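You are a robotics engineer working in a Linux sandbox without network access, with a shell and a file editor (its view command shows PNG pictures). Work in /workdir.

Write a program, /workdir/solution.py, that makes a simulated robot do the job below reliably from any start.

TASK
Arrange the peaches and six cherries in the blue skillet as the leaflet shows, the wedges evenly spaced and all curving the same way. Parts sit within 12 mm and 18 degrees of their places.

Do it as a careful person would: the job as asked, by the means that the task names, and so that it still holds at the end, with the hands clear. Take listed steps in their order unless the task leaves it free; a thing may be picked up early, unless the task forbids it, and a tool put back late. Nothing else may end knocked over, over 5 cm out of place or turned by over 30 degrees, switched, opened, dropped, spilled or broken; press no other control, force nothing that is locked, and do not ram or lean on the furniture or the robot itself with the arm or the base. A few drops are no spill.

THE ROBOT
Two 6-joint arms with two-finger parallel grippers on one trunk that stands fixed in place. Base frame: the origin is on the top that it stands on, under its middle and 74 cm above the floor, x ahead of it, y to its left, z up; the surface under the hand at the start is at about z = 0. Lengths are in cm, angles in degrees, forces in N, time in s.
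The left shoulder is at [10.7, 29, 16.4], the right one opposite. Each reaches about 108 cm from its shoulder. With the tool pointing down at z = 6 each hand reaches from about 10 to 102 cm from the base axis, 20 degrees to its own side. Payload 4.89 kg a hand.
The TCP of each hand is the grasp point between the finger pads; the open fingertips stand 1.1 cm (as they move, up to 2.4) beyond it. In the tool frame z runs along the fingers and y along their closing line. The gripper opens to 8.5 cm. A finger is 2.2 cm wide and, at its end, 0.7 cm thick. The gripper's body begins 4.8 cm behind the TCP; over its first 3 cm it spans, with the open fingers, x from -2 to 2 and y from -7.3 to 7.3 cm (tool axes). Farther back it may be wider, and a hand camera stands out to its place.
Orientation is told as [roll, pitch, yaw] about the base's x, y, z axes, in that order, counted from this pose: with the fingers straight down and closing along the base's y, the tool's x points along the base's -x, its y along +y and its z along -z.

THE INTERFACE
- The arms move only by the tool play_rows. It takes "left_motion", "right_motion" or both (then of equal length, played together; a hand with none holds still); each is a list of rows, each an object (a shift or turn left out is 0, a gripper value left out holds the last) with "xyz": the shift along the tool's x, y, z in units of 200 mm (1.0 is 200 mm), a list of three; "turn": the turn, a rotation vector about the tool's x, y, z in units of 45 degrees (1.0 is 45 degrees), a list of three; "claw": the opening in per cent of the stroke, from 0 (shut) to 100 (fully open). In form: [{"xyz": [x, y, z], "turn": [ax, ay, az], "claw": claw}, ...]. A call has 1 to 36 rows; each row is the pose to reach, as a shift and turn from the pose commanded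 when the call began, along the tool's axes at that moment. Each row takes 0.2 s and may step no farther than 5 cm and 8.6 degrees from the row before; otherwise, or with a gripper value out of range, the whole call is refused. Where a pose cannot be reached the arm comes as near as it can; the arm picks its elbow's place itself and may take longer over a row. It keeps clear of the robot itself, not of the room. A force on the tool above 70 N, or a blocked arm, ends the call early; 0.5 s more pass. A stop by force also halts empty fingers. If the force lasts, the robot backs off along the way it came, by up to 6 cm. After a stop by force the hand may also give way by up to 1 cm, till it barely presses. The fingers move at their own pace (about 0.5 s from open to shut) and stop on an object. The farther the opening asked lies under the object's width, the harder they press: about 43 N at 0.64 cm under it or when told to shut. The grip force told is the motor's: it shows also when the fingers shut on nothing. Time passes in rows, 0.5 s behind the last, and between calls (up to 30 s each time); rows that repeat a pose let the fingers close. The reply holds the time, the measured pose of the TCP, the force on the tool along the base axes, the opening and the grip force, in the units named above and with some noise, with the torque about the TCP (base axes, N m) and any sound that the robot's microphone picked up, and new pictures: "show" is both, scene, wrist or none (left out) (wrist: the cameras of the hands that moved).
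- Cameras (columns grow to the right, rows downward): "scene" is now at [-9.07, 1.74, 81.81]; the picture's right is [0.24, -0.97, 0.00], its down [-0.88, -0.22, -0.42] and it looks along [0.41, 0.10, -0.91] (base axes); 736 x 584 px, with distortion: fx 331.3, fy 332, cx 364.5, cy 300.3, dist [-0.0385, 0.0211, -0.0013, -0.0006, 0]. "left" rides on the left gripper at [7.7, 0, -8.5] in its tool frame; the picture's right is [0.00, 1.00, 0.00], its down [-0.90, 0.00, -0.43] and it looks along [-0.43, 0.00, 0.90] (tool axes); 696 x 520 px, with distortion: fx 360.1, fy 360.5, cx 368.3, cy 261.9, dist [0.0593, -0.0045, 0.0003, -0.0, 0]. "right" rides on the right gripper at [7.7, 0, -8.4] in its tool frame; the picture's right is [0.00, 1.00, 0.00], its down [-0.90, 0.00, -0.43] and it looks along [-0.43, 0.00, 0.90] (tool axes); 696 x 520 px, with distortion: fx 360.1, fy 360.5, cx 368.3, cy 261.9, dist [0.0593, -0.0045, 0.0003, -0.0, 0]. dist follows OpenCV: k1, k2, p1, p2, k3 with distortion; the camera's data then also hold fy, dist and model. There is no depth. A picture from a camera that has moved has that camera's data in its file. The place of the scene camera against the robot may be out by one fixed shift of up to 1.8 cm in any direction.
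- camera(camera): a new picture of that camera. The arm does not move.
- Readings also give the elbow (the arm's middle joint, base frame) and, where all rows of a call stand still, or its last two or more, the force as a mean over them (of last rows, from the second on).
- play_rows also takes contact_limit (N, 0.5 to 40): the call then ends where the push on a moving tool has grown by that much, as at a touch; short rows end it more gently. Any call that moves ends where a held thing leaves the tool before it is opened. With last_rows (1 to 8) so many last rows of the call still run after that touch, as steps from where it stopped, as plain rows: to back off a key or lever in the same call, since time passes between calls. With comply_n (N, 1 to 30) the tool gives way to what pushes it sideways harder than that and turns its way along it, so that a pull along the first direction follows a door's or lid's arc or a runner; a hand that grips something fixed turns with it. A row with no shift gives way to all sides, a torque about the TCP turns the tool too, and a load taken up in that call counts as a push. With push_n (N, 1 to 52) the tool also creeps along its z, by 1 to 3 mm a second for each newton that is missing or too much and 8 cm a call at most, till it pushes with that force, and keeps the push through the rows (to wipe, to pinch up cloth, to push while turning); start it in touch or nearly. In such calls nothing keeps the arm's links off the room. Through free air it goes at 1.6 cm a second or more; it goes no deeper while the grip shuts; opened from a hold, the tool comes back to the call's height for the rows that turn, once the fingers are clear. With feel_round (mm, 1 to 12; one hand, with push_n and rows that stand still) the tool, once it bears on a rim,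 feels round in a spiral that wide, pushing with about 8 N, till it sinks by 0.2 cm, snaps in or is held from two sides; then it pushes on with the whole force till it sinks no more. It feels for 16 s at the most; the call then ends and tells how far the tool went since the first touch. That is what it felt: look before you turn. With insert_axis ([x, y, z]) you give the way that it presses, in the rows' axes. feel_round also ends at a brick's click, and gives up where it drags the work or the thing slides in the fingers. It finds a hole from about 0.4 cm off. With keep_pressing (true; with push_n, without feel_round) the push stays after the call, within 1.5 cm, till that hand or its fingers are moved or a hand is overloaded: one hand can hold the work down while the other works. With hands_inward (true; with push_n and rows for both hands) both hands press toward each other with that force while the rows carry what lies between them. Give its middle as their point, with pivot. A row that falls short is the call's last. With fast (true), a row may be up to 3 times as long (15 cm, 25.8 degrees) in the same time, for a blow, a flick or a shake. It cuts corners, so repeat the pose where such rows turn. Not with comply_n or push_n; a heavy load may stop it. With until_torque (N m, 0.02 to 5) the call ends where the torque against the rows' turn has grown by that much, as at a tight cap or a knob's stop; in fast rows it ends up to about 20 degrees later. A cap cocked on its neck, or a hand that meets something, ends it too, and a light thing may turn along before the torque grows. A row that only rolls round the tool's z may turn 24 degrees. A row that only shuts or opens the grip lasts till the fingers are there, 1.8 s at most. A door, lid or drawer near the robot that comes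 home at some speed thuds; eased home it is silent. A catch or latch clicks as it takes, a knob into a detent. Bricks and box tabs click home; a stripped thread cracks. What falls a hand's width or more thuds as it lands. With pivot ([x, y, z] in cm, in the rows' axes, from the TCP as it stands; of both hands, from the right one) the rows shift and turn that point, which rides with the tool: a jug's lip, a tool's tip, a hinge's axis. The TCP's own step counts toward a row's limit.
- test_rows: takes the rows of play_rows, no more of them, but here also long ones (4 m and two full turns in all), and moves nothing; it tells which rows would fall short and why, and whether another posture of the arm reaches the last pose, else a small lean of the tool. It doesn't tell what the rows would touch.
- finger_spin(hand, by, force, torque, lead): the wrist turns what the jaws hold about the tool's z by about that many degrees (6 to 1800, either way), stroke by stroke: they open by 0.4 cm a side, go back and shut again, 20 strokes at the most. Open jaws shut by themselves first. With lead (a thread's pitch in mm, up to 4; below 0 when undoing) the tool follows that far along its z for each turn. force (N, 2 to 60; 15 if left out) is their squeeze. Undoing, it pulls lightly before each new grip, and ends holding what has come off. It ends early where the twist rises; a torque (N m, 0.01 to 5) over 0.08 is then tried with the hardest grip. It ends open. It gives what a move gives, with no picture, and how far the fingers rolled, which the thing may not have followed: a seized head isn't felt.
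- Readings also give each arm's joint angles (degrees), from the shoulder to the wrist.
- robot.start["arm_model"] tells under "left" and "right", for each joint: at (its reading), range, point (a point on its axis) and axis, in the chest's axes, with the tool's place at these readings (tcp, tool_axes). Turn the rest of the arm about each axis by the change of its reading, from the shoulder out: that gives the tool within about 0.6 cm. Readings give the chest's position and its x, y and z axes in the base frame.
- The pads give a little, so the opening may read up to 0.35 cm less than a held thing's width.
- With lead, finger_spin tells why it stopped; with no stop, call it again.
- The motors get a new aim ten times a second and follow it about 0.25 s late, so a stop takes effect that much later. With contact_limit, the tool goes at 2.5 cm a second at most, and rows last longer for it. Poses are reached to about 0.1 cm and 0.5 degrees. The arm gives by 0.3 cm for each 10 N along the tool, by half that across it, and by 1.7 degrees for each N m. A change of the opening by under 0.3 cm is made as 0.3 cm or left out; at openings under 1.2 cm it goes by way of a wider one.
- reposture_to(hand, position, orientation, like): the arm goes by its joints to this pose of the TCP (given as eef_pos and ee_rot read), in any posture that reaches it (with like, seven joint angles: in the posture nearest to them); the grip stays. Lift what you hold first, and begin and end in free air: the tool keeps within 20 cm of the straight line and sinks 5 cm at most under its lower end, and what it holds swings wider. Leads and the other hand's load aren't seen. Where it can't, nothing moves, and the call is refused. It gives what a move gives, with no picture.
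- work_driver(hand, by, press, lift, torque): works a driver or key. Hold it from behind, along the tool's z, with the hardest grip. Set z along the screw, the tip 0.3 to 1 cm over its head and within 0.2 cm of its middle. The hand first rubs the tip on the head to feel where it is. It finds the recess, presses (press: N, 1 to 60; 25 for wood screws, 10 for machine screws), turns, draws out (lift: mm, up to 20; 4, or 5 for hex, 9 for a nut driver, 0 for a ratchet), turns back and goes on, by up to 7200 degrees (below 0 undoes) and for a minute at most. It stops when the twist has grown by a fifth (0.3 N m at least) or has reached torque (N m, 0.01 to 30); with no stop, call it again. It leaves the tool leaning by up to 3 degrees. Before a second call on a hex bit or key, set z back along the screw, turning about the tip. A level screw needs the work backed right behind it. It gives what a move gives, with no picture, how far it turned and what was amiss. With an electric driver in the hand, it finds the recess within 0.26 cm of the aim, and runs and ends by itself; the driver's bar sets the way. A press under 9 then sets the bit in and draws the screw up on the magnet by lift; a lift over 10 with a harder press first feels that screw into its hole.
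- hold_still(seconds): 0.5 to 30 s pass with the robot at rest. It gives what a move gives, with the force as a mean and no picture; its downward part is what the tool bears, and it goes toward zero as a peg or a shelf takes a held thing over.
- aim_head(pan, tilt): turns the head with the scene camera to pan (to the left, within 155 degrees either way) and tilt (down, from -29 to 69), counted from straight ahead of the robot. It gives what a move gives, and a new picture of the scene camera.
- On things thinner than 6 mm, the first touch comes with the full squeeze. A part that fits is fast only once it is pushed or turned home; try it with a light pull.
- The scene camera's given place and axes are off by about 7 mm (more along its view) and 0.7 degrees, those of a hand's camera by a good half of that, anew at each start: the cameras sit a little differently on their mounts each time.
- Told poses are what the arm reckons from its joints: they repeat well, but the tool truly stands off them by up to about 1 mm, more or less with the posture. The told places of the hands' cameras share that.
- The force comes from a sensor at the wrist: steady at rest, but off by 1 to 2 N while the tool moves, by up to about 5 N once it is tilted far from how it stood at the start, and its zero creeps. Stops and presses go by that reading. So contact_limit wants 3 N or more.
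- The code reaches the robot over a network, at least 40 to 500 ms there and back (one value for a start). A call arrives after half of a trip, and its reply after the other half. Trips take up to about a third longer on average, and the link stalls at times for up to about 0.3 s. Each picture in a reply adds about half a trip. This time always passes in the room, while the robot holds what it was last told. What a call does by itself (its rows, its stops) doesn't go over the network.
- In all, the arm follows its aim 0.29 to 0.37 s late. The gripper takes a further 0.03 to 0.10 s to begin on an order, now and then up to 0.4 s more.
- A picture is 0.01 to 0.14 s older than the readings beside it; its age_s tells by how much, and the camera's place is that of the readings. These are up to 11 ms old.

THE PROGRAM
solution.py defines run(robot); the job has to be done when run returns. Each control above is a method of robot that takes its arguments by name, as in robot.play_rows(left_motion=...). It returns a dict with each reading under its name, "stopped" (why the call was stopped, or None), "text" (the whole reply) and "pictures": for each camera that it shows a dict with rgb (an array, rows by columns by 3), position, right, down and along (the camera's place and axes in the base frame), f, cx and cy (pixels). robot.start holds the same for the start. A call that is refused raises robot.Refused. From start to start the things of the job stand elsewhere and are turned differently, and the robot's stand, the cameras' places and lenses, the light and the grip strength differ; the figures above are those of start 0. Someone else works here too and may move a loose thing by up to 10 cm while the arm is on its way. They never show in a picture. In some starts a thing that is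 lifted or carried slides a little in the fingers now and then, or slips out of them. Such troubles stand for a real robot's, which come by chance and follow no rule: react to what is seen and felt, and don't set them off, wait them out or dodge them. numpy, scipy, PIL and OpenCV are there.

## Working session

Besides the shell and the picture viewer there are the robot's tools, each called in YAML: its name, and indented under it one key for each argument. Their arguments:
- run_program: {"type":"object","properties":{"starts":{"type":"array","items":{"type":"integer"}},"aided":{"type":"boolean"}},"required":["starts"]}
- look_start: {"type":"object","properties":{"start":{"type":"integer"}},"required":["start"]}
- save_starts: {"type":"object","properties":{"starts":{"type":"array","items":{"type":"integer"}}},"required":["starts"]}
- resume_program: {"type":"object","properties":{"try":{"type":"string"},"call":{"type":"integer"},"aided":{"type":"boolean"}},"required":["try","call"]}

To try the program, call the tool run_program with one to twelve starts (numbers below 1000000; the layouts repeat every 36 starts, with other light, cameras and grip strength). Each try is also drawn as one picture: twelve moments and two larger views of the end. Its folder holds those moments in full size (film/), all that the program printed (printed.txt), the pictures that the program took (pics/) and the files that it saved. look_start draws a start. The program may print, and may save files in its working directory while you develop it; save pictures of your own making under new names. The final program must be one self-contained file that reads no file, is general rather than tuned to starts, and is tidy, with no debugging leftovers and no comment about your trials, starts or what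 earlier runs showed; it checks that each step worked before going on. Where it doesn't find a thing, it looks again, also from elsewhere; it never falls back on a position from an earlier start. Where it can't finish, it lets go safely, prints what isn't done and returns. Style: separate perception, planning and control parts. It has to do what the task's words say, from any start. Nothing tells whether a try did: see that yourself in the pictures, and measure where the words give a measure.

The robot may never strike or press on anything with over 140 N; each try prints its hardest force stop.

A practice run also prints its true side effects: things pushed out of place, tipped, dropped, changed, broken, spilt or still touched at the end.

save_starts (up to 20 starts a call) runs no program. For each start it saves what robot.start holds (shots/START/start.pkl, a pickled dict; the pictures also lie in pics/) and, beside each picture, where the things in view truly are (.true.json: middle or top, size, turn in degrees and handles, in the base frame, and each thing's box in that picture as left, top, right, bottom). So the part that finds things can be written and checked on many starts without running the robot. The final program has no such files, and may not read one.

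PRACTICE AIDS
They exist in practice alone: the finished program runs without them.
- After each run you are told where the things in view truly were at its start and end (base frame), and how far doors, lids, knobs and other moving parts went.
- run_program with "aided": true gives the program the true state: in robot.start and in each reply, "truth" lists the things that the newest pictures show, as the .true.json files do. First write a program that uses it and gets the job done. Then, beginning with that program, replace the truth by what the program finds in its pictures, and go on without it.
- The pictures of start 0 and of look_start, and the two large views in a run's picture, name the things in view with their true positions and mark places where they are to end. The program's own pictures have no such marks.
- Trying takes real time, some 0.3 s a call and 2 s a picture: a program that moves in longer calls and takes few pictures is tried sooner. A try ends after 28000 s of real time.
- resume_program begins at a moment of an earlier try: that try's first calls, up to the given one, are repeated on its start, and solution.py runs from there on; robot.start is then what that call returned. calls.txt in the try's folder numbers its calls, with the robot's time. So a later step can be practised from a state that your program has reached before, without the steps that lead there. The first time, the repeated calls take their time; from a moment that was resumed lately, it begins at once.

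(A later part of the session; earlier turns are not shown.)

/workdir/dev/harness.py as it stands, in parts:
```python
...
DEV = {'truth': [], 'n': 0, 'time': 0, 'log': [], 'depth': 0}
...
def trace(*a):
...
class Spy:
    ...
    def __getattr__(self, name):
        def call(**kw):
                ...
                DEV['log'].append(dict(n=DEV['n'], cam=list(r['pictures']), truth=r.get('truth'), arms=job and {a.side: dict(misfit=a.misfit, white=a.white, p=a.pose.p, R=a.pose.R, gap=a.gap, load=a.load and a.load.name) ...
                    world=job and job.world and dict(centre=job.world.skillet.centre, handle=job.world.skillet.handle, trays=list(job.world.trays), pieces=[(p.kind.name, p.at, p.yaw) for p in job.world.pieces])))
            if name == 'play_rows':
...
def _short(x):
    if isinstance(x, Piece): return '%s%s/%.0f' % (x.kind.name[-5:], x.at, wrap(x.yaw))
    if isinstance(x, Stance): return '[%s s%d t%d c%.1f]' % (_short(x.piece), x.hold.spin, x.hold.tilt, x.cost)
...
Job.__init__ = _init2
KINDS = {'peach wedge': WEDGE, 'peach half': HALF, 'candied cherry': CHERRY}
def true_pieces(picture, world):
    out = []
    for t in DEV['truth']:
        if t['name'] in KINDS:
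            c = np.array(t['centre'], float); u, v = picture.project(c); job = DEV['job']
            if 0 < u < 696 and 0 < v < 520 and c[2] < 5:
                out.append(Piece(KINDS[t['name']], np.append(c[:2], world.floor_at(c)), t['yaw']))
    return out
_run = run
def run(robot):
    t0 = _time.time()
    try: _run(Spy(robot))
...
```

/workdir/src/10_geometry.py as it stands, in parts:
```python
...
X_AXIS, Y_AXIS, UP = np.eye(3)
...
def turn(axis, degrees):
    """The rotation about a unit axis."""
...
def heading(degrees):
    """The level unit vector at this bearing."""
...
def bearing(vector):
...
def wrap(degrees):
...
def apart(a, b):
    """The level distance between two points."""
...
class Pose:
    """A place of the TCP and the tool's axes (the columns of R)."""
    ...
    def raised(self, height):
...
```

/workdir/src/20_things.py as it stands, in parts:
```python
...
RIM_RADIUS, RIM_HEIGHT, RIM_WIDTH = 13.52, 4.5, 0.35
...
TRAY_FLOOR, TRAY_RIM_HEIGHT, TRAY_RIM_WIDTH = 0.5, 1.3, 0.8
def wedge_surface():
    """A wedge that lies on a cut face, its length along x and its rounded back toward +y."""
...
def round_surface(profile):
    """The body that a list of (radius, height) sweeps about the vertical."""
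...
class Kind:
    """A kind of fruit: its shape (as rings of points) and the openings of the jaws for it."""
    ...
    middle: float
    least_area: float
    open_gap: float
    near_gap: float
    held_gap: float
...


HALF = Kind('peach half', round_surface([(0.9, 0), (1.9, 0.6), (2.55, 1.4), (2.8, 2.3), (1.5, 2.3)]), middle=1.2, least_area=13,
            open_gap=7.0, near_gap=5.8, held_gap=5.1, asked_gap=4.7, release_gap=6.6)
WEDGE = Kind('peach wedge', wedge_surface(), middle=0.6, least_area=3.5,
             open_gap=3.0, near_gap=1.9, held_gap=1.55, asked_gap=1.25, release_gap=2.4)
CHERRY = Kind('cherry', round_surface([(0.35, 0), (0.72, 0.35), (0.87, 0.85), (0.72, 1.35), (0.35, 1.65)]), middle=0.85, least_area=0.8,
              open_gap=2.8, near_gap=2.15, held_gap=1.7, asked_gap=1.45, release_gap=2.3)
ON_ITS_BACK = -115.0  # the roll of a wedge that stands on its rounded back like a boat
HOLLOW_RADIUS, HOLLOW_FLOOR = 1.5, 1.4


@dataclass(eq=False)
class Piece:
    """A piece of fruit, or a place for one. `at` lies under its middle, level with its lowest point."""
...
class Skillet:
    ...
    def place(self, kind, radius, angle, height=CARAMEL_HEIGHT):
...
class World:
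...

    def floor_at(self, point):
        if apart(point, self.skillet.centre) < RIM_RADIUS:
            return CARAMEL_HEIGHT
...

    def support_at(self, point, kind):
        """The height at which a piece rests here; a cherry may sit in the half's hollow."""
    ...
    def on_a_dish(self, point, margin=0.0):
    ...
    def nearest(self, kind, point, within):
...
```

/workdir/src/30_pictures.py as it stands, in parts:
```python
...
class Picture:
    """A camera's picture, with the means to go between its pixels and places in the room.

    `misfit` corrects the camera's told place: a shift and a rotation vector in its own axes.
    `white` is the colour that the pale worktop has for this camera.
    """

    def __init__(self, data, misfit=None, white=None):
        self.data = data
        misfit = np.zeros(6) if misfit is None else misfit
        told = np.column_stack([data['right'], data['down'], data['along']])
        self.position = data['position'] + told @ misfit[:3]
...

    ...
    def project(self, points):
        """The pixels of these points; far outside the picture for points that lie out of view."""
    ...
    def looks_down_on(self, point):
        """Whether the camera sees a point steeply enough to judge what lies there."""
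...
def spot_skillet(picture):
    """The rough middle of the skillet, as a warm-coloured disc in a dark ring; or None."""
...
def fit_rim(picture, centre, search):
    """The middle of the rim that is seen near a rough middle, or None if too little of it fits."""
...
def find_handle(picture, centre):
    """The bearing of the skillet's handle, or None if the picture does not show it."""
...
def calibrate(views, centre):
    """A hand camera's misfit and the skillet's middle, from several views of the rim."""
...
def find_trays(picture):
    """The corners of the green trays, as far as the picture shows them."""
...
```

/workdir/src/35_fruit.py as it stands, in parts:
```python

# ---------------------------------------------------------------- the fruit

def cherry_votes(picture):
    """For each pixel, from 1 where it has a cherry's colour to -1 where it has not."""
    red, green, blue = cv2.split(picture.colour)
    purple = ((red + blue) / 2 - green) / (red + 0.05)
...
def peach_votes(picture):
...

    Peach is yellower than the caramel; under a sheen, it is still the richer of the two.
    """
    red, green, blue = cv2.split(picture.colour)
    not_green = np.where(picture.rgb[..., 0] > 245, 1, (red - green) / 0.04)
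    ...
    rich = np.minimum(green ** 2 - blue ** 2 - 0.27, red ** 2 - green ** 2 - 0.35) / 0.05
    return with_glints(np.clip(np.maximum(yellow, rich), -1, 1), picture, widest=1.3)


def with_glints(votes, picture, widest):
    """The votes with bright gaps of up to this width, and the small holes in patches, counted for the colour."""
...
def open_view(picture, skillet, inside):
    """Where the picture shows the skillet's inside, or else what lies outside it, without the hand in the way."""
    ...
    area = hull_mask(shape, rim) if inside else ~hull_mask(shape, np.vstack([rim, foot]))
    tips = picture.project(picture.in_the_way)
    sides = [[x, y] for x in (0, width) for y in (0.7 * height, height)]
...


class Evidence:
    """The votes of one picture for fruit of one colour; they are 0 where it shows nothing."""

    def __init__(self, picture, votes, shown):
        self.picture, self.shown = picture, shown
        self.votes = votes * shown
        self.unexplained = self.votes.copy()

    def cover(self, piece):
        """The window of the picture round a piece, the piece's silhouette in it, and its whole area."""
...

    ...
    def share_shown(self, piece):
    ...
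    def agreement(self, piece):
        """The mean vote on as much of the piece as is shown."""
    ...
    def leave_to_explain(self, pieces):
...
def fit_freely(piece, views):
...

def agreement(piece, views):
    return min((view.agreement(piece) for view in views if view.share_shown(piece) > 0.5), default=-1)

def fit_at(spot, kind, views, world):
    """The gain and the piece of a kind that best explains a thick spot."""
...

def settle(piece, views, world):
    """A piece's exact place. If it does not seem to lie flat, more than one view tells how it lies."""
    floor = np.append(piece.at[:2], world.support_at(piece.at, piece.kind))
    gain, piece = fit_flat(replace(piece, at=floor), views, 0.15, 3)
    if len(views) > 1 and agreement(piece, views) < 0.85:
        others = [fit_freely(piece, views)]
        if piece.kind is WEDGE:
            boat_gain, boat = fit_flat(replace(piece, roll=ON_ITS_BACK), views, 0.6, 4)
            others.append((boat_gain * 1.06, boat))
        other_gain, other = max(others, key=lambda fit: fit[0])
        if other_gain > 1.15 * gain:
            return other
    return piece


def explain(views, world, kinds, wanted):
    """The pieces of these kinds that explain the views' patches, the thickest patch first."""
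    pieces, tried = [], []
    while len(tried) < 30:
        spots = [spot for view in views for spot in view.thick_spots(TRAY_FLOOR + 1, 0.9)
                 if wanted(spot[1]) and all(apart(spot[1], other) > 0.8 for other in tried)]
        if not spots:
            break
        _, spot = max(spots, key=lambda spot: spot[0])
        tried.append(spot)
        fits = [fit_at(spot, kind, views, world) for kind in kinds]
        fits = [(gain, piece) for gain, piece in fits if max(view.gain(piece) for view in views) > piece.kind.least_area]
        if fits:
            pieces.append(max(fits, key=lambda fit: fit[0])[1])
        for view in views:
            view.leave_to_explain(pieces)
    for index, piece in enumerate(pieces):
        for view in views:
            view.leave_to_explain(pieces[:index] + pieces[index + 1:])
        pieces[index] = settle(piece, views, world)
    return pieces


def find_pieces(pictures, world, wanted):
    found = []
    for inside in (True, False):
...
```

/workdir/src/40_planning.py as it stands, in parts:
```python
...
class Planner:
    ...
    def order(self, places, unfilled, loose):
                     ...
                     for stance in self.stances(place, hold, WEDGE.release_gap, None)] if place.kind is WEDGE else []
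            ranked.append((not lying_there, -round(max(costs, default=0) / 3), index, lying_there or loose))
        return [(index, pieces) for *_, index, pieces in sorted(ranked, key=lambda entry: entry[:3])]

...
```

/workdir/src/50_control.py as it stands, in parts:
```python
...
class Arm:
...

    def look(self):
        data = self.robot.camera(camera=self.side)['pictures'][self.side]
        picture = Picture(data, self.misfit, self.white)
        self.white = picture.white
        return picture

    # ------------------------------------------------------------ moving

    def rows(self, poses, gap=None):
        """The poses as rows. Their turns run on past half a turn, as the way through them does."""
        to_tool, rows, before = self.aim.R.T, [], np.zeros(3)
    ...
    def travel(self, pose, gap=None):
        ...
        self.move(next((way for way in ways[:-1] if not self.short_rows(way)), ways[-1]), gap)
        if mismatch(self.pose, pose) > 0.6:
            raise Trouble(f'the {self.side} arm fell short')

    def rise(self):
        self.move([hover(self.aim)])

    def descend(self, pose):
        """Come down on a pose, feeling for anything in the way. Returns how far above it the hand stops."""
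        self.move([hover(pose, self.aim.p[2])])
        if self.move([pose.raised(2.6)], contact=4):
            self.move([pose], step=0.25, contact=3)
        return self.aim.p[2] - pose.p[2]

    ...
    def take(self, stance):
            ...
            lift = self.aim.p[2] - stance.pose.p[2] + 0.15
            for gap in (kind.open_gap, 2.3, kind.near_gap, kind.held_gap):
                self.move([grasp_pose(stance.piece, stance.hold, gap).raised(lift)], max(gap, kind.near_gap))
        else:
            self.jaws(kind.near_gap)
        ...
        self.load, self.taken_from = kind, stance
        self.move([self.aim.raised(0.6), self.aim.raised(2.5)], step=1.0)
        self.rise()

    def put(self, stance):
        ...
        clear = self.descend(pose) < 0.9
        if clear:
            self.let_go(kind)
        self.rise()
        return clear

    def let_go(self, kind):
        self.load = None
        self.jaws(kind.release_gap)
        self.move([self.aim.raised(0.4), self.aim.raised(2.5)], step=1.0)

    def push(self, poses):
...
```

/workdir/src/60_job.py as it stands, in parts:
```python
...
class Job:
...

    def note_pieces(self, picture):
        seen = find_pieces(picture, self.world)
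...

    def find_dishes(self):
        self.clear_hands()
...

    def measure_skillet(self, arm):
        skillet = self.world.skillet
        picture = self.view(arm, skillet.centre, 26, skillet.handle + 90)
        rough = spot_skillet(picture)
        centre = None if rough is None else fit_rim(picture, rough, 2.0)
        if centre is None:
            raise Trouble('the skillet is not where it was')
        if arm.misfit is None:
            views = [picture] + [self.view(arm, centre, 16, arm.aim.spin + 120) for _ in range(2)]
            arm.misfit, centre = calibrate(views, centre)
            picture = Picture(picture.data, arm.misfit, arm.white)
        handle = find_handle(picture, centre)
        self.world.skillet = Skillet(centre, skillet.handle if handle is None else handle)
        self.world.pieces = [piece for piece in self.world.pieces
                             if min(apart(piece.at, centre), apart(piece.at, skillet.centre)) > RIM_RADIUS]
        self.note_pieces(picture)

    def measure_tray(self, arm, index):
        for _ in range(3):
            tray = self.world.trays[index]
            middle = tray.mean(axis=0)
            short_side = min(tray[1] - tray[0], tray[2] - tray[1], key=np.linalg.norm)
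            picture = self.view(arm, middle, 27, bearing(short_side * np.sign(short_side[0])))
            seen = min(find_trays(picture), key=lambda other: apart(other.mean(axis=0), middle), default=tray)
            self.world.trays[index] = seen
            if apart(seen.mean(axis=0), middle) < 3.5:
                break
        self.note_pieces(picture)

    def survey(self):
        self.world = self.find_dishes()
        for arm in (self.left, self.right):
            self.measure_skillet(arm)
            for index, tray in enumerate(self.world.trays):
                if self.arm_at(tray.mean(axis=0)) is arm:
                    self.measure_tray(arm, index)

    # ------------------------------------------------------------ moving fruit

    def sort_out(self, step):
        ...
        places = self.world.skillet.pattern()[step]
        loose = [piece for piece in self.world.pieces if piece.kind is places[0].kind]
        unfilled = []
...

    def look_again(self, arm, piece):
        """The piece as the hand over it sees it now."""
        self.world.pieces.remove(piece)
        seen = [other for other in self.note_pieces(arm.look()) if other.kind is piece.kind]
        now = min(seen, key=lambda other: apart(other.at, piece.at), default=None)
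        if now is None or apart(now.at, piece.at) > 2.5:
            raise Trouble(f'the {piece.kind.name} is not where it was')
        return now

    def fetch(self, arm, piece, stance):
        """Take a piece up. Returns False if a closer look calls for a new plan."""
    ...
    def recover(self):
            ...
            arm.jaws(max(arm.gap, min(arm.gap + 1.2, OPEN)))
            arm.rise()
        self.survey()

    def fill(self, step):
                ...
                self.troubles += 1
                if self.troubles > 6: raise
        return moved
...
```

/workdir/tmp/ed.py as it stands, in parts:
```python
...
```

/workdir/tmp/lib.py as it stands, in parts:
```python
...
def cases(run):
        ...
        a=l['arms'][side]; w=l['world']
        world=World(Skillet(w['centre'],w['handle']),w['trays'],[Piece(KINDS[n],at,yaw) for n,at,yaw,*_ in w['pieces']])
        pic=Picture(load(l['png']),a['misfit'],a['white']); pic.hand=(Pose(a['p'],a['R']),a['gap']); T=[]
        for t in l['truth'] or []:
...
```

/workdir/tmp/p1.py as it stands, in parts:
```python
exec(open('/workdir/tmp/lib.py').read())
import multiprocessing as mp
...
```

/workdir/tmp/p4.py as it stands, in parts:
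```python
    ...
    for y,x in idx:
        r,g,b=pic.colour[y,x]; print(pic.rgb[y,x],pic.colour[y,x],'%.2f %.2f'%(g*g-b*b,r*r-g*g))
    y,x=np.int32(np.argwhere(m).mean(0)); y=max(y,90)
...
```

```bash
cd /workdir && cp -r src tmp/src_v1 && python3 - <<'E'
exec(open('/workdir/tmp/ed.py').read())
sub('30_pictures.py','''    `white` is the colour that the pale worktop has for this camera.
    """

    def __init__(self, data, misfit=None, white=None):
        self.data = data
''','''    `white` is the colour that the pale worktop has for this camera.
    `hand` holds points on the fingertips, and on what they hold, in front of a hand's camera.
    """

    def __init__(self, data, misfit=None, white=None, hand=None):
        self.data, self.hand = data, hand
''')
sub('35_fruit.py','''    return with_glints(np.clip(np.maximum(yellow, rich), -1, 1), picture, widest=1.3)
''','''    pale = np.clip((green - 0.35) / 0.25, 0, 1) * (red > green - 0.1)
    return with_glints(np.clip(np.maximum(yellow, rich), 0.7 * pale - 1, 1), picture, widest=1.3)
''')
sub('35_fruit.py','''    Peach is yellower than the caramel; under a sheen, it is still the richer of the two.
''','''    Peach is yellower than the caramel; under a sheen, it is still the richer of the two.
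    Where the sheen washes the colour out, a pixel says little.
''')
sub('35_fruit.py','picture.project(picture.in_the_way)','picture.project(picture.hand)')
between('35_fruit.py','class Evidence:','    def cover','''class Evidence:
    """The votes of one picture for fruit of a kind's colour; they are 0 where it shows nothing."""

    def __init__(self, picture, kind, skillet, inside):
        self.picture, self.shown = picture, open_view(picture, skillet, inside)
        self.votes = (cherry_votes if kind is CHERRY else peach_votes)(picture) * self.shown
        self.unexplained = self.votes.copy()

''')
between('35_fruit.py','def agreement(piece, views)','def fit_at','')
between('35_fruit.py','def settle',None,'''def settle(piece, views, world):
    """A piece's exact place, and how it lies if it does not seem to lie flat."""
    floor = np.append(piece.at[:2], world.support_at(piece.at, piece.kind))
    gain, piece = fit_flat(replace(piece, at=floor), views, 0.15, 3)
    if min(view.agreement(piece) for view in views) < 0.85:
        others = [fit_freely(piece, views)]
        if piece.kind is WEDGE:
            boat_gain, boat = fit_flat(replace(piece, roll=ON_ITS_BACK), views, 0.6, 4)
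            others.append((boat_gain * 1.06, boat))
        other_gain, other = max(others, key=lambda fit: fit[0])
        if other_gain > 1.15 * gain:
            return other
    return piece


def explain(views, world, kinds, wanted):
    """The pieces of these kinds that explain the views' patches, the thickest patch first."""
    pieces, tried = [], []
    while len(tried) < 30:
        spots = [spot for view in views for spot in view.thick_spots(TRAY_FLOOR + 1, 0.9)
                 if wanted(spot[1]) and all(apart(spot[1], other) > 0.8 for other in tried)]
        if not spots:
            break
        _, spot = max(spots, key=lambda spot: spot[0])
        tried.append(spot)
        fits = [fit_at(spot, kind, views, world) for kind in kinds]
        fits = [(gain, piece) for gain, piece in fits if gain > piece.kind.least_area * len(views)]
        if fits:
            pieces.append(max(fits, key=lambda fit: fit[0])[1])
        for view in views:
            view.leave_to_explain(pieces)
    for index, piece in enumerate(pieces):
        for view in views:
            view.leave_to_explain(pieces[:index] + pieces[index + 1:])
        pieces[index] = settle(piece, views, world)
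    return pieces


def find_pieces(pictures, world):
    """The world's pieces, with those that all of these pictures show found anew."""
    found, kept = [], []
    for inside, kinds in product((True, False), ((HALF, WEDGE), (CHERRY,))):
        views = [Evidence(picture, kinds[0], world.skillet, inside) for picture in pictures]

        def shown(piece):
            return all(view.picture.looks_down_on(piece.at) and view.share_shown(piece) > 0.75 for view in views)

        def wanted(point):
            return world.in_skillet(point) == inside and world.on_a_dish(point, margin=STRAYING)

        found += filter(shown, explain(views, replace(world, pieces=found), kinds, wanted))
        kept += [piece for piece in world.pieces
                 if piece.kind in kinds and world.in_skillet(piece.at) == inside and not shown(piece)]
    return found + [piece for piece in kept if not replace(world, pieces=found).nearest(piece.kind, piece.at, 1.2)]


def follow(picture, world, piece):
    """A piece as one picture shows it at about its known place; None if it does not lie so there."""
    view = Evidence(picture, piece.kind, world.skillet, world.in_skillet(piece.at))
    if view.share_shown(piece) < 0.6:
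        return piece
    view.leave_to_explain([other for other in world.pieces
                           if other is not piece and (other.kind is CHERRY) == (piece.kind is CHERRY)])
    _, now = fit_flat(piece, [view], 0.5, 4)
    return now if view.agreement(now) > piece.kind.least_agreement else None
''')
sub('35_fruit.py','''# ---------------------------------------------------------------- the fruit
''','''# ---------------------------------------------------------------- the fruit

STRAYING = 16.0  # how far from the dishes fruit is looked for

''')
sub('20_things.py','    least_area: float\n','    least_area: float\n    least_agreement: float\n')
between('20_things.py','HALF = Kind','ON_ITS_BACK','''HALF = Kind('peach half', round_surface([(0.9, 0), (1.9, 0.6), (2.55, 1.4), (2.8, 2.3), (1.5, 2.3)]),
            middle=1.2, least_area=11.5, least_agreement=0.4,
            open_gap=7.0, near_gap=5.8, held_gap=5.1, asked_gap=4.7, release_gap=6.6)
WEDGE = Kind('peach wedge', wedge_surface(),
             middle=0.6, least_area=2.5, least_agreement=0.7,
             open_gap=3.0, near_gap=1.9, held_gap=1.55, asked_gap=1.25, release_gap=2.4)
CHERRY = Kind('cherry', round_surface([(0.35, 0), (0.72, 0.35), (0.87, 0.85), (0.72, 1.35), (0.35, 1.65)]),
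              middle=0.85, least_area=0.6, least_agreement=0.25,
              open_gap=2.8, near_gap=2.15, held_gap=1.7, asked_gap=1.45, release_gap=2.3)
''')
sub('20_things.py','''    def floor_at(self, point):
        if apart(point, self.skillet.centre) < RIM_RADIUS:''','''    def in_skillet(self, point):
        return apart(point, self.skillet.centre) < RIM_RADIUS

    def floor_at(self, point):
        if self.in_skillet(point):''')
# control
between('50_control.py','    def look(self):','    # ------------------------------------------------------------ moving','''    def look(self):
        data = self.robot.camera(camera=self.side)['pictures'][self.side]
        hand = self.pose.p + fingertip_corners(self.pose.R, self.gap + 0.6)
        if self.load:
            hand = np.vstack([hand + self.pose.R @ [side, 0, 1] for side in (-3, 3)])
        picture = Picture(data, self.misfit, self.white, hand)
        self.white = picture.white
        return picture

''')
sub('50_control.py','''        if mismatch(self.pose, pose) > 0.6:
            raise''','''        if self.aim is not pose and mismatch(self.pose, pose) > 0.6:
            self.move([pose])
        if mismatch(self.pose, pose) > 0.6:
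            raise''')
sub('50_control.py','if self.aim is not pose and mismatch','if mismatch')
sub('50_control.py','''        self.move([hover(pose, self.aim.p[2])])
        if self.move([pose.raised(2.6)], contact=4):
            self.move([pose], step=0.25, contact=3)
''','''        self.move([hover(pose, self.aim.p[2] - 1), pose.raised(2.4), *(pose.raised(0.4 * n) for n in range(5, -1, -1))],
                  contact=3.5)
''')
sub('50_control.py','''            for gap in (kind.open_gap, 2.3, kind.near_gap, kind.held_gap):
                self.move([grasp_pose(stance.piece, stance.hold, gap).raised(lift)], max(gap, kind.near_gap))
''','''            for gaps in ((kind.open_gap,), (2.3,), (kind.near_gap, kind.held_gap)):
                self.move([grasp_pose(stance.piece, stance.hold, gap).raised(lift) for gap in gaps], gaps[0])
''')
sub('50_control.py','''        self.move([self.aim.raised(0.6), self.aim.raised(2.5)], step=1.0)
        self.rise()
''','''        self.rise()
''')
sub('50_control.py','''    def rise(self):
        self.move([hover(self.aim)])
''','''    def rise(self):
        """Go straight up to the height of travel, gently at first."""
        lifts = [lift for lift in (0.5, 1.4, 2.5) if self.aim.p[2] + lift < TRAVEL_HEIGHT]
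        self.move([self.aim.raised(lift) for lift in lifts] + [hover(self.aim)])
''')
sub('50_control.py','''        if clear:
            self.let_go(kind)
        self.rise()
        return clear

    def let_go(self, kind):
        self.load = None
        self.jaws(kind.release_gap)
        self.move([self.aim.raised(0.4), self.aim.raised(2.5)], step=1.0)
''','''        if clear:
            self.load = None
            self.jaws(kind.release_gap)
        self.rise()
        return clear
''')
# job
between('60_job.py','    def note_pieces','    def find_dishes','''    def two_views(self, arm, point, spin):
        """Two pictures of a place from side by side, the nearer one first."""
        sides = sorted((point + side * heading(spin + 90) for side in (-5, 5)), key=lambda side: apart(side, arm.aim.p))
        return [self.view(arm, side, 26, spin) for side in sides]

    def note_pieces(self, pictures):
        self.world.pieces = find_pieces(pictures, self.world)

''')
between('60_job.py','    def measure_skillet','    def survey','''    def measure_skillet(self, arm):
        skillet = self.world.skillet
        pictures = self.two_views(arm, skillet.centre, skillet.handle + 90)
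        rough = spot_skillet(pictures[0])
        centres = [] if rough is None else [fit_rim(picture, rough, 2.0) for picture in pictures]
        if not centres or any(centre is None for centre in centres):
            raise Trouble('the skillet is not where it was')
        centre = np.mean(centres, axis=0)
        if arm.misfit is None:
            views = pictures + [self.view(arm, centre, 16, arm.aim.spin + 120) for _ in range(2)]
            arm.misfit, centre = calibrate(views, centre)
            pictures = [Picture(picture.data, arm.misfit, arm.white, picture.hand) for picture in pictures]
        handles = [handle for picture in pictures if (handle := find_handle(picture, centre)) is not None]
        handle = bearing(sum(map(heading, handles))) if handles else skillet.handle
        self.world.pieces = [piece for piece in self.world.pieces if not self.world.in_skillet(piece.at)]
        self.world.skillet = Skillet(centre, handle)
        self.note_pieces(pictures)

    def measure_tray(self, arm, index):
        for _ in range(3):
            tray = self.world.trays[index]
            middle = tray.mean(axis=0)
            short_side = min(tray[1] - tray[0], tray[2] - tray[1], key=np.linalg.norm)
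            pictures = self.two_views(arm, middle, bearing(short_side * np.sign(short_side[0])))
            seen = min(find_trays(pictures[0]), key=lambda other: apart(other.mean(axis=0), middle), default=tray)
            self.world.trays[index] = seen
            if apart(seen.mean(axis=0), middle) < 3.5:
                break
        self.note_pieces(pictures)

    def look_over(self, arm):
        """Measure the skillet and the trays on this arm's side, with the fruit in and near them."""
        self.measure_skillet(arm)
        for index, tray in enumerate(self.world.trays):
            if self.arm_at(tray.mean(axis=0)) is arm:
                self.measure_tray(arm, index)

''')
between('60_job.py','    def survey','    # ------------------------------------------------------------ moving fruit','''    def survey(self):
        self.world = self.find_dishes()
        for arm in (self.left, self.right):
            self.look_over(arm)

''')
between('60_job.py','    def look_again','    def fetch','''    def look_again(self, arm, piece):
        """The piece as the hand over it sees it now."""
        now = follow(arm.look(), self.world, piece)
        self.world.pieces.remove(piece)
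        if now is None:
            raise Trouble(f'the {piece.kind.name} does not lie as it should')
        self.world.pieces.append(now)
        return now

''')
sub('60_job.py','''                self.note_pieces(arm.look())
''','''                self.look_again(arm, stance.piece)
''')
sub('60_job.py','''            arm.rise()
        self.survey()
''','''            arm.rise()
        self.look_over(self.busy[0])
''')
sub('60_job.py','if self.troubles > 6: raise','if self.troubles > 3: raise')
sub('60_job.py','''        loose = [piece for piece in self.world.pieces if piece.kind is places[0].kind]''','''        loose = [piece for piece in self.world.pieces if piece.kind is places[0].kind and piece.lies_flat]''')
sub('40_planning.py','''            ranked.append((not lying_there, -round(max(costs, default=0) / 3), index, lying_there or loose))
        return [(index, pieces) for *_, index, pieces in sorted(ranked, key=lambda entry: entry[:3])]''','''            rank = not lying_there, -round(max(costs, default=0) / 3), -apart(place.at, self.kinematics.base)
            ranked.append((rank, index, lying_there or loose))
        return [(index, pieces) for _, index, pieces in sorted(ranked, key=lambda entry: entry[0])]''')
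sub('/workdir/dev/harness.py',"pieces=[(p.kind.name, p.at, p.yaw) for p in job.world.pieces]","pieces=[(p.kind.name, p.at, p.yaw, p.roll, p.pitch, p.propped) for p in job.world.pieces]")
sub('/workdir/dev/harness.py',"return '%s%s/%.0f' % (x.kind.name[-5:], x.at, wrap(x.yaw))","return '%s%s/%.0f' % (x.kind.name[-5:], x.at, wrap(x.yaw)) + ('' if x.lies_flat else ' roll %.0f pitch %.0f %s' % (x.roll, x.pitch, 'propped' * x.propped))")
between('/workdir/dev/harness.py','KINDS = ','_run = run','''KINDS = {'peach wedge': WEDGE, 'peach half': HALF, 'candied cherry': CHERRY}
_note = Job.note_pieces
def _note2(self, pictures):
    old = list(self.world.pieces); _note(self, pictures)
    for p in self.world.pieces:
        if p in old: continue
        c = [t for t in DEV['truth'] or [] if KINDS.get(t['name']) is p.kind and apart(t['centre'], p.at) < 2]
        t = min(c, key=lambda t: apart(t['centre'], p.at), default=None)
        trace('  seen', _short(p), t and 'err %.2f %.0f tilt %.0f z %.1f' % (apart(t['centre'], p.at), wrap(p.yaw - t['yaw']) * (p.kind is WEDGE), t.get('tilt', 0), t['centre'][2]))
    trace('  count', dict(Counter(p.kind.name for p in self.world.pieces)))
Job.note_pieces = _note2
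''')
sub('/workdir/tmp/lib.py',"[Piece(KINDS[n],at,yaw) for n,at,yaw,*_ in w['pieces']]","[Piece(KINDS[n],*r) for n,*r in w['pieces']]")
sub('/workdir/tmp/lib.py',"pic.hand=(Pose(a['p'],a['R']),a['gap']); T=[]","pic.hand=a['p']+fingertip_corners(a['R'],a['gap']+0.6); T=[]\n        if a['load']: pic.hand=np.vstack([pic.hand+a['R']@[s,0,1] for s in (-3,3)])")
E
cat > tmp/p5.py <<'E'
exec(open('/workdir/tmp/lib.py').read())
# follow() on all unloaded pictures, for the piece under the hand
for run in sys.argv[1:]:
    R=[]
    for l,pic,world,T in cases(run):
        a=l['arms'][l['cam'][0]]
        if a['load'] or a['p'][2]>13 or not T: continue
        t=min(T,key=lambda t:apart(t.at,a['p']))
        if apart(t.at,a['p'])>4: continue
        world.pieces=[p for p in T]; t0=replace(t,at=t.at+[0.3,-0.3,0],yaw=t.yaw+5); world.pieces.remove(t)
        v=Evidence(pic,t.kind,world.skillet,world.in_skillet(t.at))
        now=follow(pic,world,t0)
        if now is None or now is t0: print(run,l['n'],t.kind.name,'none' if now is None else 'hidden','%.2f %.2f'%(v.share_shown(t),v.agreement(t)),t.t.get('tilt')); continue
        d=turn(UP,t.yaw).T@(now.at-t.at); R.append((t.kind.name,d[0],d[1],wrap(now.yaw-t.yaw)*(t.kind is WEDGE),v.share_shown(now),v.agreement(now)))
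    for k in ('peach wedge','peach half','cherry'):
        A=np.array([r[1:] for r in R if r[0]==k])
        if len(A): print(run,k,len(A),'mean',A.mean(0),'max',np.abs(A[:,:3]).max(0),'min',A[:,3:].min(0))
E
OMP_NUM_THREADS=1 python3 tmp/p5.py 032_start13 032_start15 032_start26
```

```text
032_start13 232 peach wedge none 0.99 0.30 90
032_start13 254 peach wedge none 0.98 0.54 90
032_start13 289 peach wedge none 0.99 0.48 90
032_start13 311 peach wedge none 0.99 0.52 90
032_start13 392 peach wedge none 1.00 0.57 25
032_start13 607 peach wedge none 1.00 0.65 25
032_start13 612 peach wedge none 0.98 0.41 90
032_start13 peach wedge 33 mean [ 0.07 -0.15  1.01  0.95  0.89] max [ 0.94  0.62 14.12] min [0.77 0.77]
032_start13 peach half 2 mean [ 0.08 -0.06  0.    1.    0.84] max [0.13 0.07 0.  ] min [1.   0.82]
032_start15 510 cherry hidden 0.00 0.00 0
032_start15 peach wedge 20 mean [ 0.05 -0.05 -0.01  1.    0.89] max [0.24 0.12 2.75] min [1.   0.75]
032_start15 peach half 3 mean [-0.05 -0.05  0.    0.99  0.71] max [0.1  0.07 0.  ] min [0.97 0.54]
032_start15 cherry 8 mean [0.06 0.03 0.   1.   0.8 ] max [0.18 0.14 0.  ] min [1.   0.71]
032_start26 peach wedge 24 mean [ 0.05 -0.01 -0.16  1.    0.93] max [0.37 0.13 2.75] min [1.   0.84]
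032_start26 peach half 2 mean [ 0.1  -0.17  0.    1.    0.91] max [0.14 0.21 0.  ] min [1.  0.9]
032_start26 cherry 10 mean [-0.02  0.06  0.    1.    0.78] max [0.11 0.2  0.  ] min [1.   0.57]
```

```bash
cd /workdir && cat src/*.py dev/harness.py > solution.py && python3 -c "import ast;ast.parse(open('solution.py').read())"
```

```text
(no output)
```

run_program:
  starts: [1,2,5]
  aided: true

```text
start 1: the program ran to its end; ended at 656 s after 561 calls; force stops 0; side effects: none; picture: runs/033_start1/film.png
truly, at the start (base frame, cm): peach wedge middle [30.7, 53.1, 1.1], turned -3.0 degrees; peach wedge middle [30.4, 47.6, 1.1], turned 1.0 degrees; peach wedge middle [30.1, 42.2, 1.1], turned -9.0 degrees; peach wedge middle [29.8, 36.7, 1.1], turned 0.0 degrees; peach wedge middle [29.5, 31.2, 1.1], turned -2.0 degrees; peach wedge middle [39.9, 52.6, 1.1], turned -8.0 degrees; peach wedge middle [39.6, 47.1, 1.1], turned 3.0 degrees; peach wedge middle [39.3, 41.6, 1.1], turned -5.0 degrees; peach wedge middle [39.0, 36.2, 1.1], turned -6.0 degrees; peach wedge middle [38.7, 30.7, 1.1], turned 3.0 degrees; peach half middle [24.2, -17.9, 1.7], turned -118.0 degrees; candied cherry middle [19.2, -22.3, 1.3], turned -118.0 degrees; candied cherry middle [17.1, -26.2, 1.3], turned -68.0 degrees; candied cherry middle [15.1, -30.1, 1.3], turned -18.0 degrees; candied cherry middle [23.4, -24.5, 1.3], turned 32.0 degrees; candied cherry middle [21.4, -28.4, 1.3], turned 82.0 degrees
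truly, at the end (base frame, cm): peach wedge middle [41.9, 10.8, 1.5], turned 30.0 degrees; peach wedge middle [27.9, 3.2, 1.5], turned -150.0 degrees; peach wedge middle [27.1, 8.0, 1.5], turned 175.0 degrees; peach wedge middle [38.3, 14.0, 1.5], turned 66.0 degrees; peach wedge middle [33.4, 14.7, 1.5], turned 102.0 degrees; peach wedge middle [42.6, 6.0, 1.5], turned -6.0 degrees; peach wedge middle [40.5, 1.6, 1.5], turned -42.0 degrees; peach wedge middle [31.7, -0.2, 1.5], turned -114.0 degrees; peach wedge middle [36.5, -0.7, 1.5], turned -77.0 degrees; peach wedge middle [29.3, 12.3, 1.5], turned 138.0 degrees; peach half middle [35.0, 7.1, 2.1], turned -110.0 degrees; candied cherry middle [29.8, 15.9, 1.7], turned -61.0 degrees; candied cherry middle [34.9, 7.1, 3.1], turned -38.0 degrees; candied cherry middle [33.9, -3.3, 1.7], turned 47.0 degrees; candied cherry middle [41.7, 14.6, 1.7], turned 22.0 degrees; candied cherry middle [44.4, 2.8, 1.7], turned -3.0 degrees
the peach wedge slipped out of the jaws; looking again
there is no room for the peach wedge; looking again
the peach wedge does not lie as it should; looking again
skillet [34.91  7.07] -42.0 real 1044

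start 2: the program crashed; ended at 414 s after 380 calls; force stops 0; side effects: none; picture: runs/033_start2/film.png
truly, at the start (base frame, cm): peach wedge middle [25.0, 37.8, 1.1], turned -5.0 degrees; peach wedge middle [24.1, 32.3, 1.1], turned -16.0 degrees; peach wedge middle [23.2, 26.9, 1.1], turned -6.0 degrees; peach wedge middle [22.2, 21.5, 1.1], turned -9.0 degrees; peach wedge middle [35.0, 41.6, 1.1], turned -15.0 degrees; peach wedge middle [34.1, 36.2, 1.1], turned -4.0 degrees; peach wedge middle [33.2, 30.8, 1.1], turned -12.0 degrees; peach wedge middle [32.2, 25.3, 1.1], turned -12.0 degrees; peach wedge middle [31.3, 19.9, 1.1], turned -4.0 degrees; peach half middle [34.6, -24.1, 1.7], turned -62.0 degrees; candied cherry middle [35.4, -30.7, 1.3], turned -62.0 degrees; candied cherry middle [37.4, -34.6, 1.3], turned -12.0 degrees; candied cherry middle [39.5, -38.5, 1.3], turned 38.0 degrees; candied cherry middle [39.6, -28.5, 1.3], turned 88.0 degrees; candied cherry middle [41.7, -32.4, 1.3], turned 138.0 degrees; candied cherry middle [43.8, -36.2, 1.3], turned -172.0 degrees
truly, at the end (base frame, cm): peach wedge middle [22.6, 31.8, 1.1], turned -48.0 degrees; peach wedge middle [23.2, 26.9, 1.1], turned -7.0 degrees; peach wedge middle [28.2, -6.6, 1.5], turned -150.0 degrees; peach wedge middle [31.7, -9.8, 1.5], turned -114.0 degrees; peach wedge middle [41.8, 0.8, 1.5], turned 30.0 degrees; peach wedge middle [42.5, -3.9, 1.5], turned -6.0 degrees; peach wedge middle [36.5, -10.5, 1.5], turned -78.0 degrees; peach wedge middle [40.6, -8.2, 1.5], turned -42.0 degrees; peach half middle [35.0, -2.9, 2.1], turned -41.0 degrees; candied cherry middle [35.4, -30.7, 1.3], turned -62.0 degrees; candied cherry middle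 [37.4, -34.6, 1.3], turned -12.0 degrees; candied cherry middle [39.5, -38.5, 1.3], turned 38.0 degrees; candied cherry middle [39.6, -28.5, 1.3], turned 88.0 degrees; candied cherry middle [41.7, -32.4, 1.3], turned 138.0 degrees; candied cherry middle [43.8, -36.2, 1.3], turned -172.0 degrees; garnish dish middle [37.8, -30.1, 0.6], turned -62.0 degrees
no peach wedge can be taken; looking again
skillet [34.94 -2.87] -42.2 real 615
Traceback (most recent call last):
  File "solution.py", line 1417, in run
    try: _run(Spy(robot))
         ~~~~^^^^^^^^^^^^
  File "solution.py", line 1343, in run
    job.arrange()
    ~~~~~~~~~~~^^
  File "solution.py", line 1391, in g
    r = f(self, *a, **k)
  File "solution.py", line 1336, in arrange
    if not any([self.fill(step) for step in range(3)]):
                ~~~~~~~~~^^^^^^
  File "solution.py", line 1391, in g
    r = f(self, *a, **k)
  File "solution.py", line 1315, in fill
    self.recover()
    ~~~~~~~~~~~~^^
  File "solution.py", line 1391, in g
    r = f(self, *a, **k)
  File "solution.py", line 1305, in recover
    arm.jaws(max(arm.gap, min(arm.gap + 1.2, OPEN)))
    ~~~~~~~~^^^^^^^^^^^^^^^^^^^^^^^^^^^^^^^^^^^^^^^^
  File "solution.py", line 1066, in jaws
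    self.play([self.aim], gap)
    ~~~~~~~~~^^^^^^^^^^^^^^^^^
  File "solution.py", line 1005, in play
    reply = self.robot.play_rows(**self.rows(poses, gap), **options)
  File "solution.py", line 1361, in call
    r = getattr(self.r, name)(**kw)
Refused: 100.23529411764706 is not a number from 0 to 100

start 5: the program ran to its end; ended at 118 s after 135 calls; force stops 0; side effects: none; picture: runs/033_start5/film.png
truly, at the start (base frame, cm): peach wedge middle [27.8, 39.4, 1.1], turned 16.0 degrees; peach wedge middle [28.9, 34.0, 1.1], turned 6.0 degrees; peach wedge middle [30.0, 28.7, 1.1], turned 15.0 degrees; peach wedge middle [31.1, 23.3, 1.1], turned 13.0 degrees; peach wedge middle [35.7, 46.7, 1.1], turned 6.0 degrees; peach wedge middle [36.8, 41.3, 1.1], turned 17.0 degrees; peach wedge middle [37.9, 35.9, 1.1], turned 9.0 degrees; peach wedge middle [39.0, 30.5, 1.1], turned 9.0 degrees; peach wedge middle [40.1, 25.1, 1.1], turned 17.0 degrees; peach half middle [27.9, -16.3, 1.7], turned -90.0 degrees; candied cherry middle [25.5, -22.5, 1.3], turned -90.0 degrees; candied cherry middle [25.4, -26.9, 1.3], turned -40.0 degrees; candied cherry middle [25.4, -31.3, 1.3], turned 10.0 degrees; candied cherry middle [30.3, -22.6, 1.3], turned 60.0 degrees; candied cherry middle [30.2, -27.0, 1.3], turned 110.0 degrees; candied cherry middle [30.2, -31.4, 1.3], turned 160.0 degrees
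truly, at the end (base frame, cm): peach wedge middle [26.7, 44.8, 1.1], turned 12.0 degrees; peach wedge middle [27.8, 39.4, 1.1], turned 16.0 degrees; peach wedge middle [28.9, 34.0, 1.1], turned 6.0 degrees; peach wedge middle [30.0, 28.7, 1.1], turned 15.0 degrees; peach wedge middle [31.1, 23.3, 1.1], turned 13.0 degrees; peach wedge middle [35.7, 46.7, 1.1], turned 6.0 degrees; peach wedge middle [36.8, 41.3, 1.1], turned 17.0 degrees; peach wedge middle [37.9, 35.9, 1.1], turned 9.0 degrees; peach wedge middle [39.0, 30.5, 1.1], turned 9.0 degrees; peach wedge middle [40.1, 25.1, 1.1], turned 17.0 degrees; peach half middle [27.9, -16.3, 1.7], turned -90.0 degrees; candied cherry middle [25.5, -22.5, 1.3], turned -90.0 degrees; candied cherry middle [25.4, -26.9, 1.3], turned -40.0 degrees; candied cherry middle [25.4, -31.3, 1.3], turned 10.0 degrees; candied cherry middle [30.3, -22.6, 1.3], turned 60.0 degrees; candied cherry middle [30.2, -27.0, 1.3], turned 110.0 degrees
the peach half does not lie as it should; looking again
the peach half does not lie as it should; looking again
the peach half does not lie as it should; looking again
the peach half does not lie as it should; looking again
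TROUBLE the peach half does not lie as it should
skillet [34.97  1.77] -42.1 real 155
```

```bash
cd /workdir && grep -v " \. [lr] " runs/033_start5/trace.txt | sed -n 1,62p | cut -c1-130; echo; grep -v " \. [lr] " runs/033_start2/trace.txt | tail -50 | cut -c1-150
```

```text
   0    0.0  arrange
   0    0.0   survey
   0    0.0    find_dishes
   7   10.0     -> 
   7   10.0    look_over left
   7   10.0     measure_skillet left
   7   10.0      two_views left [36.  2.  0.] 48.94
   7   10.0       view left [32.23  5.28  0.  ] 26 48.94
  11   13.8       view left [39.77 -1.28  0.  ] 26 48.94
  15   15.8       -> ( )
  15   15.8      view left [34.89  1.5   0.  ] 16 168.94
  19   23.9      view left [34.89  1.5   0.  ] 16 288.94
  23   28.5      note_pieces ( )
  23   28.5        seen wedge[31.16 23.33  0.5 ]/12 err 0.06 -1 tilt 25 z 1.1
  23   28.5        count {'peach wedge': 1}
  23   28.5     measure_tray left 0
  23   28.5      two_views left [34.82 35.45  0.  ] 11.66
  23   28.5       view left [35.83 30.56  0.  ] 26 11.66
  27   32.7       view left [33.8  40.35  0.  ] 26 11.66
  31   34.7       -> ( )
  31   34.7      note_pieces ( )
  31   34.7        seen wedge[26.76 44.84  0.5 ]/11 err 0.07 -1 tilt 25 z 1.1
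  31   34.7        seen wedge[35.8  46.66  0.5 ]/7 err 0.10 1 tilt 25 z 1.1
  31   34.7        seen wedge[27.85 39.43  0.5 ]/15 err 0.06 -1 tilt 25 z 1.1
  31   34.7        seen wedge[31.16 23.18  0.5 ]/12 err 0.13 -1 tilt 25 z 1.1
  31   34.7        seen wedge[36.84 41.24  0.5 ]/18 err 0.07 1 tilt 25 z 1.1
  31   34.7        seen wedge[39.08 30.41  0.5 ]/9 err 0.12 0 tilt 25 z 1.1
  31   34.7        seen wedge[40.14 25.02  0.5 ]/18 err 0.09 1 tilt 25 z 1.1
  31   34.7        seen wedge[28.94 34.01  0.5 ]/5 err 0.04 -1 tilt 25 z 1.1
  31   34.7        seen wedge[30.06 28.61  0.5 ]/14 err 0.11 -1 tilt 25 z 1.1
  31   34.7        seen wedge[37.99 35.86  0.5 ]/9 err 0.10 0 tilt 25 z 1.1
  31   34.7        count {'peach wedge': 10}
  31   34.7    look_over right
  31   34.7     measure_skillet right
  31   34.7      two_views right [34.9   1.91  0.  ] 47.88
  31   34.7       view right [38.61 -1.44  0.  ] 26 47.88
  38   42.7       view right [31.19  5.26  0.  ] 26 47.88
  42   44.8       -> ( )
  42   44.8      view right [34.29  1.54  0.  ] 16 167.88
  46   49.6      view right [34.29  1.54  0.  ] 16 287.88
  50   57.4      note_pieces ( )
  50   57.4        seen wedge[31.23 23.26  0.5 ]/13 err 0.13 0 tilt 25 z 1.1
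  50   57.4        count {'peach wedge': 10}
  50   57.4     measure_tray right 1
  50   57.4      two_views right [ 29.25 -23.92   0.  ] 0.00
  50   57.4       view right [ 29.25 -18.92   0.  ] 26 0.00
  54   61.3       view right [ 29.25 -28.92   0.  ] 26 0.00
  58   63.3       -> ( )
  58   63.3      note_pieces ( )
  58   63.3        seen  half[ 27.89 -16.56   0.5 ]/0 err 0.26 0 tilt 0 z 1.7
  58   63.3        seen herry[ 25.45 -31.52   0.5 ]/0 err 0.22 -0 tilt 0 z 1.3
  58   63.3        seen herry[ 25.53 -22.69   0.5 ]/0 err 0.19 0 tilt 0 z 1.3
  58   63.3        seen herry[ 30.32 -31.54   0.5 ]/0 None
  58   63.3        seen herry[ 25.55 -27.13   0.5 ]/0 err 0.27 0 tilt 0 z 1.3
  58   63.3        seen herry[ 30.32 -27.13   0.5 ]/0 err 0.18 -0 tilt 0 z 1.3
  58   63.3        seen herry[ 30.28 -22.67   0.5 ]/0 err 0.07 -0 tilt 0 z 1.3
  58   63.3        count {'peach half': 1, 'cherry': 6, 'peach wedge': 10}
  58   63.3   fill 0
  58   63.3    advance 0 (0) ( half[ 27.89 -16.56   0.5 ]/0)
  60   63.3     fetch right  half[ 27.89 -16.56   0.5 ]/0 [ half[ 27.89 -16.56   0.5 ]/49 s0 t0 c0.0]
  62   66.9      look_again right  half[ 27.89 -16.56   0.5 ]/0
  63   66.9       TROUBLE the peach half does not lie as it should

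 318  386.2      -> False
 322  395.8     ? right hand would fall short: row 8, 9 (row 8: the arm is stretched; short by 5.3 cm and 6.0 degrees; no clear posture reaches the 
 323  395.8     ? right hand would fall short: row 8, 9 (row 8: the arm would meet the other arm; short by 5.2 cm and 15.0 degrees; no clear posture
 323  395.8     turn_a_wedge right (wedge[25.93 43.23  0.5 ]/-7 wedge[22.58 31.9   0.5 ]/-45 wedge[23.65 37.01  0.5 ]/-37)
 324  395.8      ? right hand would fall short: row 8, 9 (row 8: the arm would meet the other arm; short by 0.7 cm and 3.0 degrees; no clear posture 
 325  395.8      ? right hand would fall short: row 8, 9 (row 8: the arm would meet the other arm; short by 0.7 cm and 1.0 degrees; no clear posture 
 326  395.8      ? right hand would fall short: row 8, 9 (row 8: the arm would meet the other arm; short by 0.3 cm and 0.0 degrees; no clear posture 
 327  395.8      ? right hand would fall short: row 7, 8, 9 (row 7: joint 6 at its end (1 is at the shoulder); short by 5.1 cm and 9.0 degrees; no cl
 328  395.8      ? right hand would fall short: row 8, 9 (row 8: the arm would meet the other arm; short by 3.5 cm and 4.0 degrees; no clear posture 
 329  395.8      ? right hand would fall short: row 8, 9 (row 8: the arm would meet the other arm; short by 3.3 cm and 18.0 degrees; no clear posture
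 330  395.8      ? right hand would fall short: row 8, 9 (row 8: the arm would meet the other arm; short by 3.0 cm and 4.0 degrees; no clear posture 
 331  395.8      ? right hand would fall short: row 8, 9 (row 8: the arm would meet the other arm; short by 5.6 cm and 6.0 degrees; no clear posture 
 332  395.8      ? right hand would fall short: row 7, 8, 9 (row 7: joint 6 at its end (1 is at the shoulder); short by 6.2 cm and 11.0 degrees; no c
 333  395.8      ? right hand would fall short: row 7, 8, 9 (row 7: joint 6 at its end (1 is at the shoulder); short by 10.1 cm and 19.0 degrees; no 
 334  395.8      ? right hand would fall short: row 7, 8, 9 (row 7: the arm would meet the other arm; short by 0.9 cm and 0.0 degrees; no clear postu
 335  395.8      ? right hand would fall short: row 7, 8, 9 (row 7: the arm would meet the other arm; short by 2.8 cm and 9.0 degrees; no clear postu
 336  395.8      ? right hand would fall short: row 7, 8, 9 (row 7: the arm would meet the other arm; short by 2.9 cm and 3.0 degrees; no clear postu
 337  395.8      ? right hand would fall short: row 7, 8, 9 (row 7: the arm would meet the other arm; short by 3.0 cm and 1.0 degrees; no clear postu
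 338  395.8      ? right hand would fall short: row 7, 8, 9 (row 7: joint 6 at its end (1 is at the shoulder); short by 11.2 cm and 22.0 degrees; no 
 339  395.8      ? right hand would fall short: row 7, 8, 9 (row 7: the arm would meet the other arm; short by 4.6 cm and 2.0 degrees; no clear postu
 340  395.8      ? right hand would fall short: row 7, 8, 9 (row 7: joint 6 at its end (1 is at the shoulder); short by 12.2 cm and 24.0 degrees; no 
 341  395.8      ? right hand would fall short: row 10 (row 10: the arm would meet the other arm; short by 9.3 cm and 0.0 degrees; no clear posture r
 342  395.8      ? right hand would fall short: row 10 (row 10: the arm would meet the other arm; short by 11.5 cm and 0.0 degrees; no clear posture 
 344  395.8      ? right hand would fall short: row 10 (row 10: the arm would meet the other arm; short by 11.0 cm and 0.0 degrees; no clear posture 
 345  395.8      ? right hand would fall short: row 10 (row 10: the arm would meet the other arm; short by 6.0 cm and 0.0 degrees; another posture of
 346  395.8      ? right hand would fall short: row 10 (row 10: the arm would meet the other arm; short by 10.7 cm and 0.0 degrees; no clear posture 
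 348  395.8      ? right hand would fall short: row 10 (row 10: the arm would meet the other arm; short by 10.3 cm and 0.0 degrees; no clear posture 
 350  395.8      ? right hand would fall short: row 10 (row 10: the arm would meet the other arm; short by 18.0 cm and 0.0 degrees; no clear posture 
 352  395.8      ? right hand would fall short: row 10 (row 10: the arm would meet the other arm; short by 18.0 cm and 0.0 degrees; no clear posture 
 354  395.8      ? right hand would fall short: row 10 (row 10: the arm would meet the other arm; short by 11.4 cm and 0.0 degrees; another posture o
 355  395.8      ? right hand would fall short: row 10 (row 10: the arm would meet the other arm; short by 9.8 cm and 0.0 degrees; no clear posture r
 357  395.8      ? right hand would fall short: row 10 (row 10: the arm would meet the other arm; short by 9.1 cm and 0.0 degrees; no clear posture r
 359  395.8      ? right hand would fall short: row 10 (row 10: the arm would meet the other arm; short by 16.8 cm and 0.0 degrees; no clear posture 
 361  395.8      ? right hand would fall short: row 10 (row 10: the arm would meet the other arm; short by 16.8 cm and 0.0 degrees; no clear posture 
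 363  395.8      ? right hand would fall short: row 10 (row 10: the arm would meet the other arm; short by 15.7 cm and 0.0 degrees; no clear posture 
 365  395.8      ? right hand would fall short: row 10 (row 10: the arm would meet the other arm; short by 15.7 cm and 0.0 degrees; no clear posture 
 366  395.8      ? right hand would fall short: row 8, 9, 10 (row 8: the arm would meet the other arm; short by 3.3 cm and 3.0 degrees; no clear post
 367  395.8      ? right hand would fall short: row 8, 9, 10 (row 8: the arm would meet the other arm; short by 3.3 cm and 4.0 degrees; no clear post
 368  395.8      ? right hand would fall short: row 8, 9, 10 (row 8: the arm would meet the other arm; short by 6.2 cm and 6.0 degrees; no clear post
 369  395.8      ? right hand would fall short: row 9, 10 (row 9: the arm would meet the other arm; short by 5.6 cm and 8.0 degrees; no clear posture
 370  395.8      ? right hand would fall short: row 9, 10 (row 9: the arm would meet the other arm; short by 5.8 cm and 12.0 degrees; no clear postur
 371  395.8      ? right hand would fall short: row 8, 9, 10 (row 8: the arm would meet the other arm; short by 1.6 cm and 1.0 degrees; no clear post
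 372  395.8      ? right hand would fall short: row 9, 10 (row 9: the arm would meet the other arm; short by 6.4 cm and 10.0 degrees; no clear postur
 373  395.8      ? right hand would fall short: row 9, 10 (row 9: the arm would meet the other arm; short by 6.4 cm and 13.0 degrees; no clear postur
 374  395.8      ? right hand would fall short: row 8, 9, 10 (row 8: the arm would meet the other arm; short by 3.4 cm and 3.0 degrees; no clear post
 375  395.8      ? right hand would fall short: row 8, 9, 10 (row 8: the arm would meet the other arm; short by 8.8 cm and 6.0 degrees; no clear post
 376  395.8      ? right hand would fall short: row 8, 9, 10 (row 8: the arm would meet the other arm; short by 8.8 cm and 11.0 degrees; no clear pos
 376  395.8      -> False
 376  395.8     TROUBLE no peach wedge can be taken
 376  395.8    recover
```

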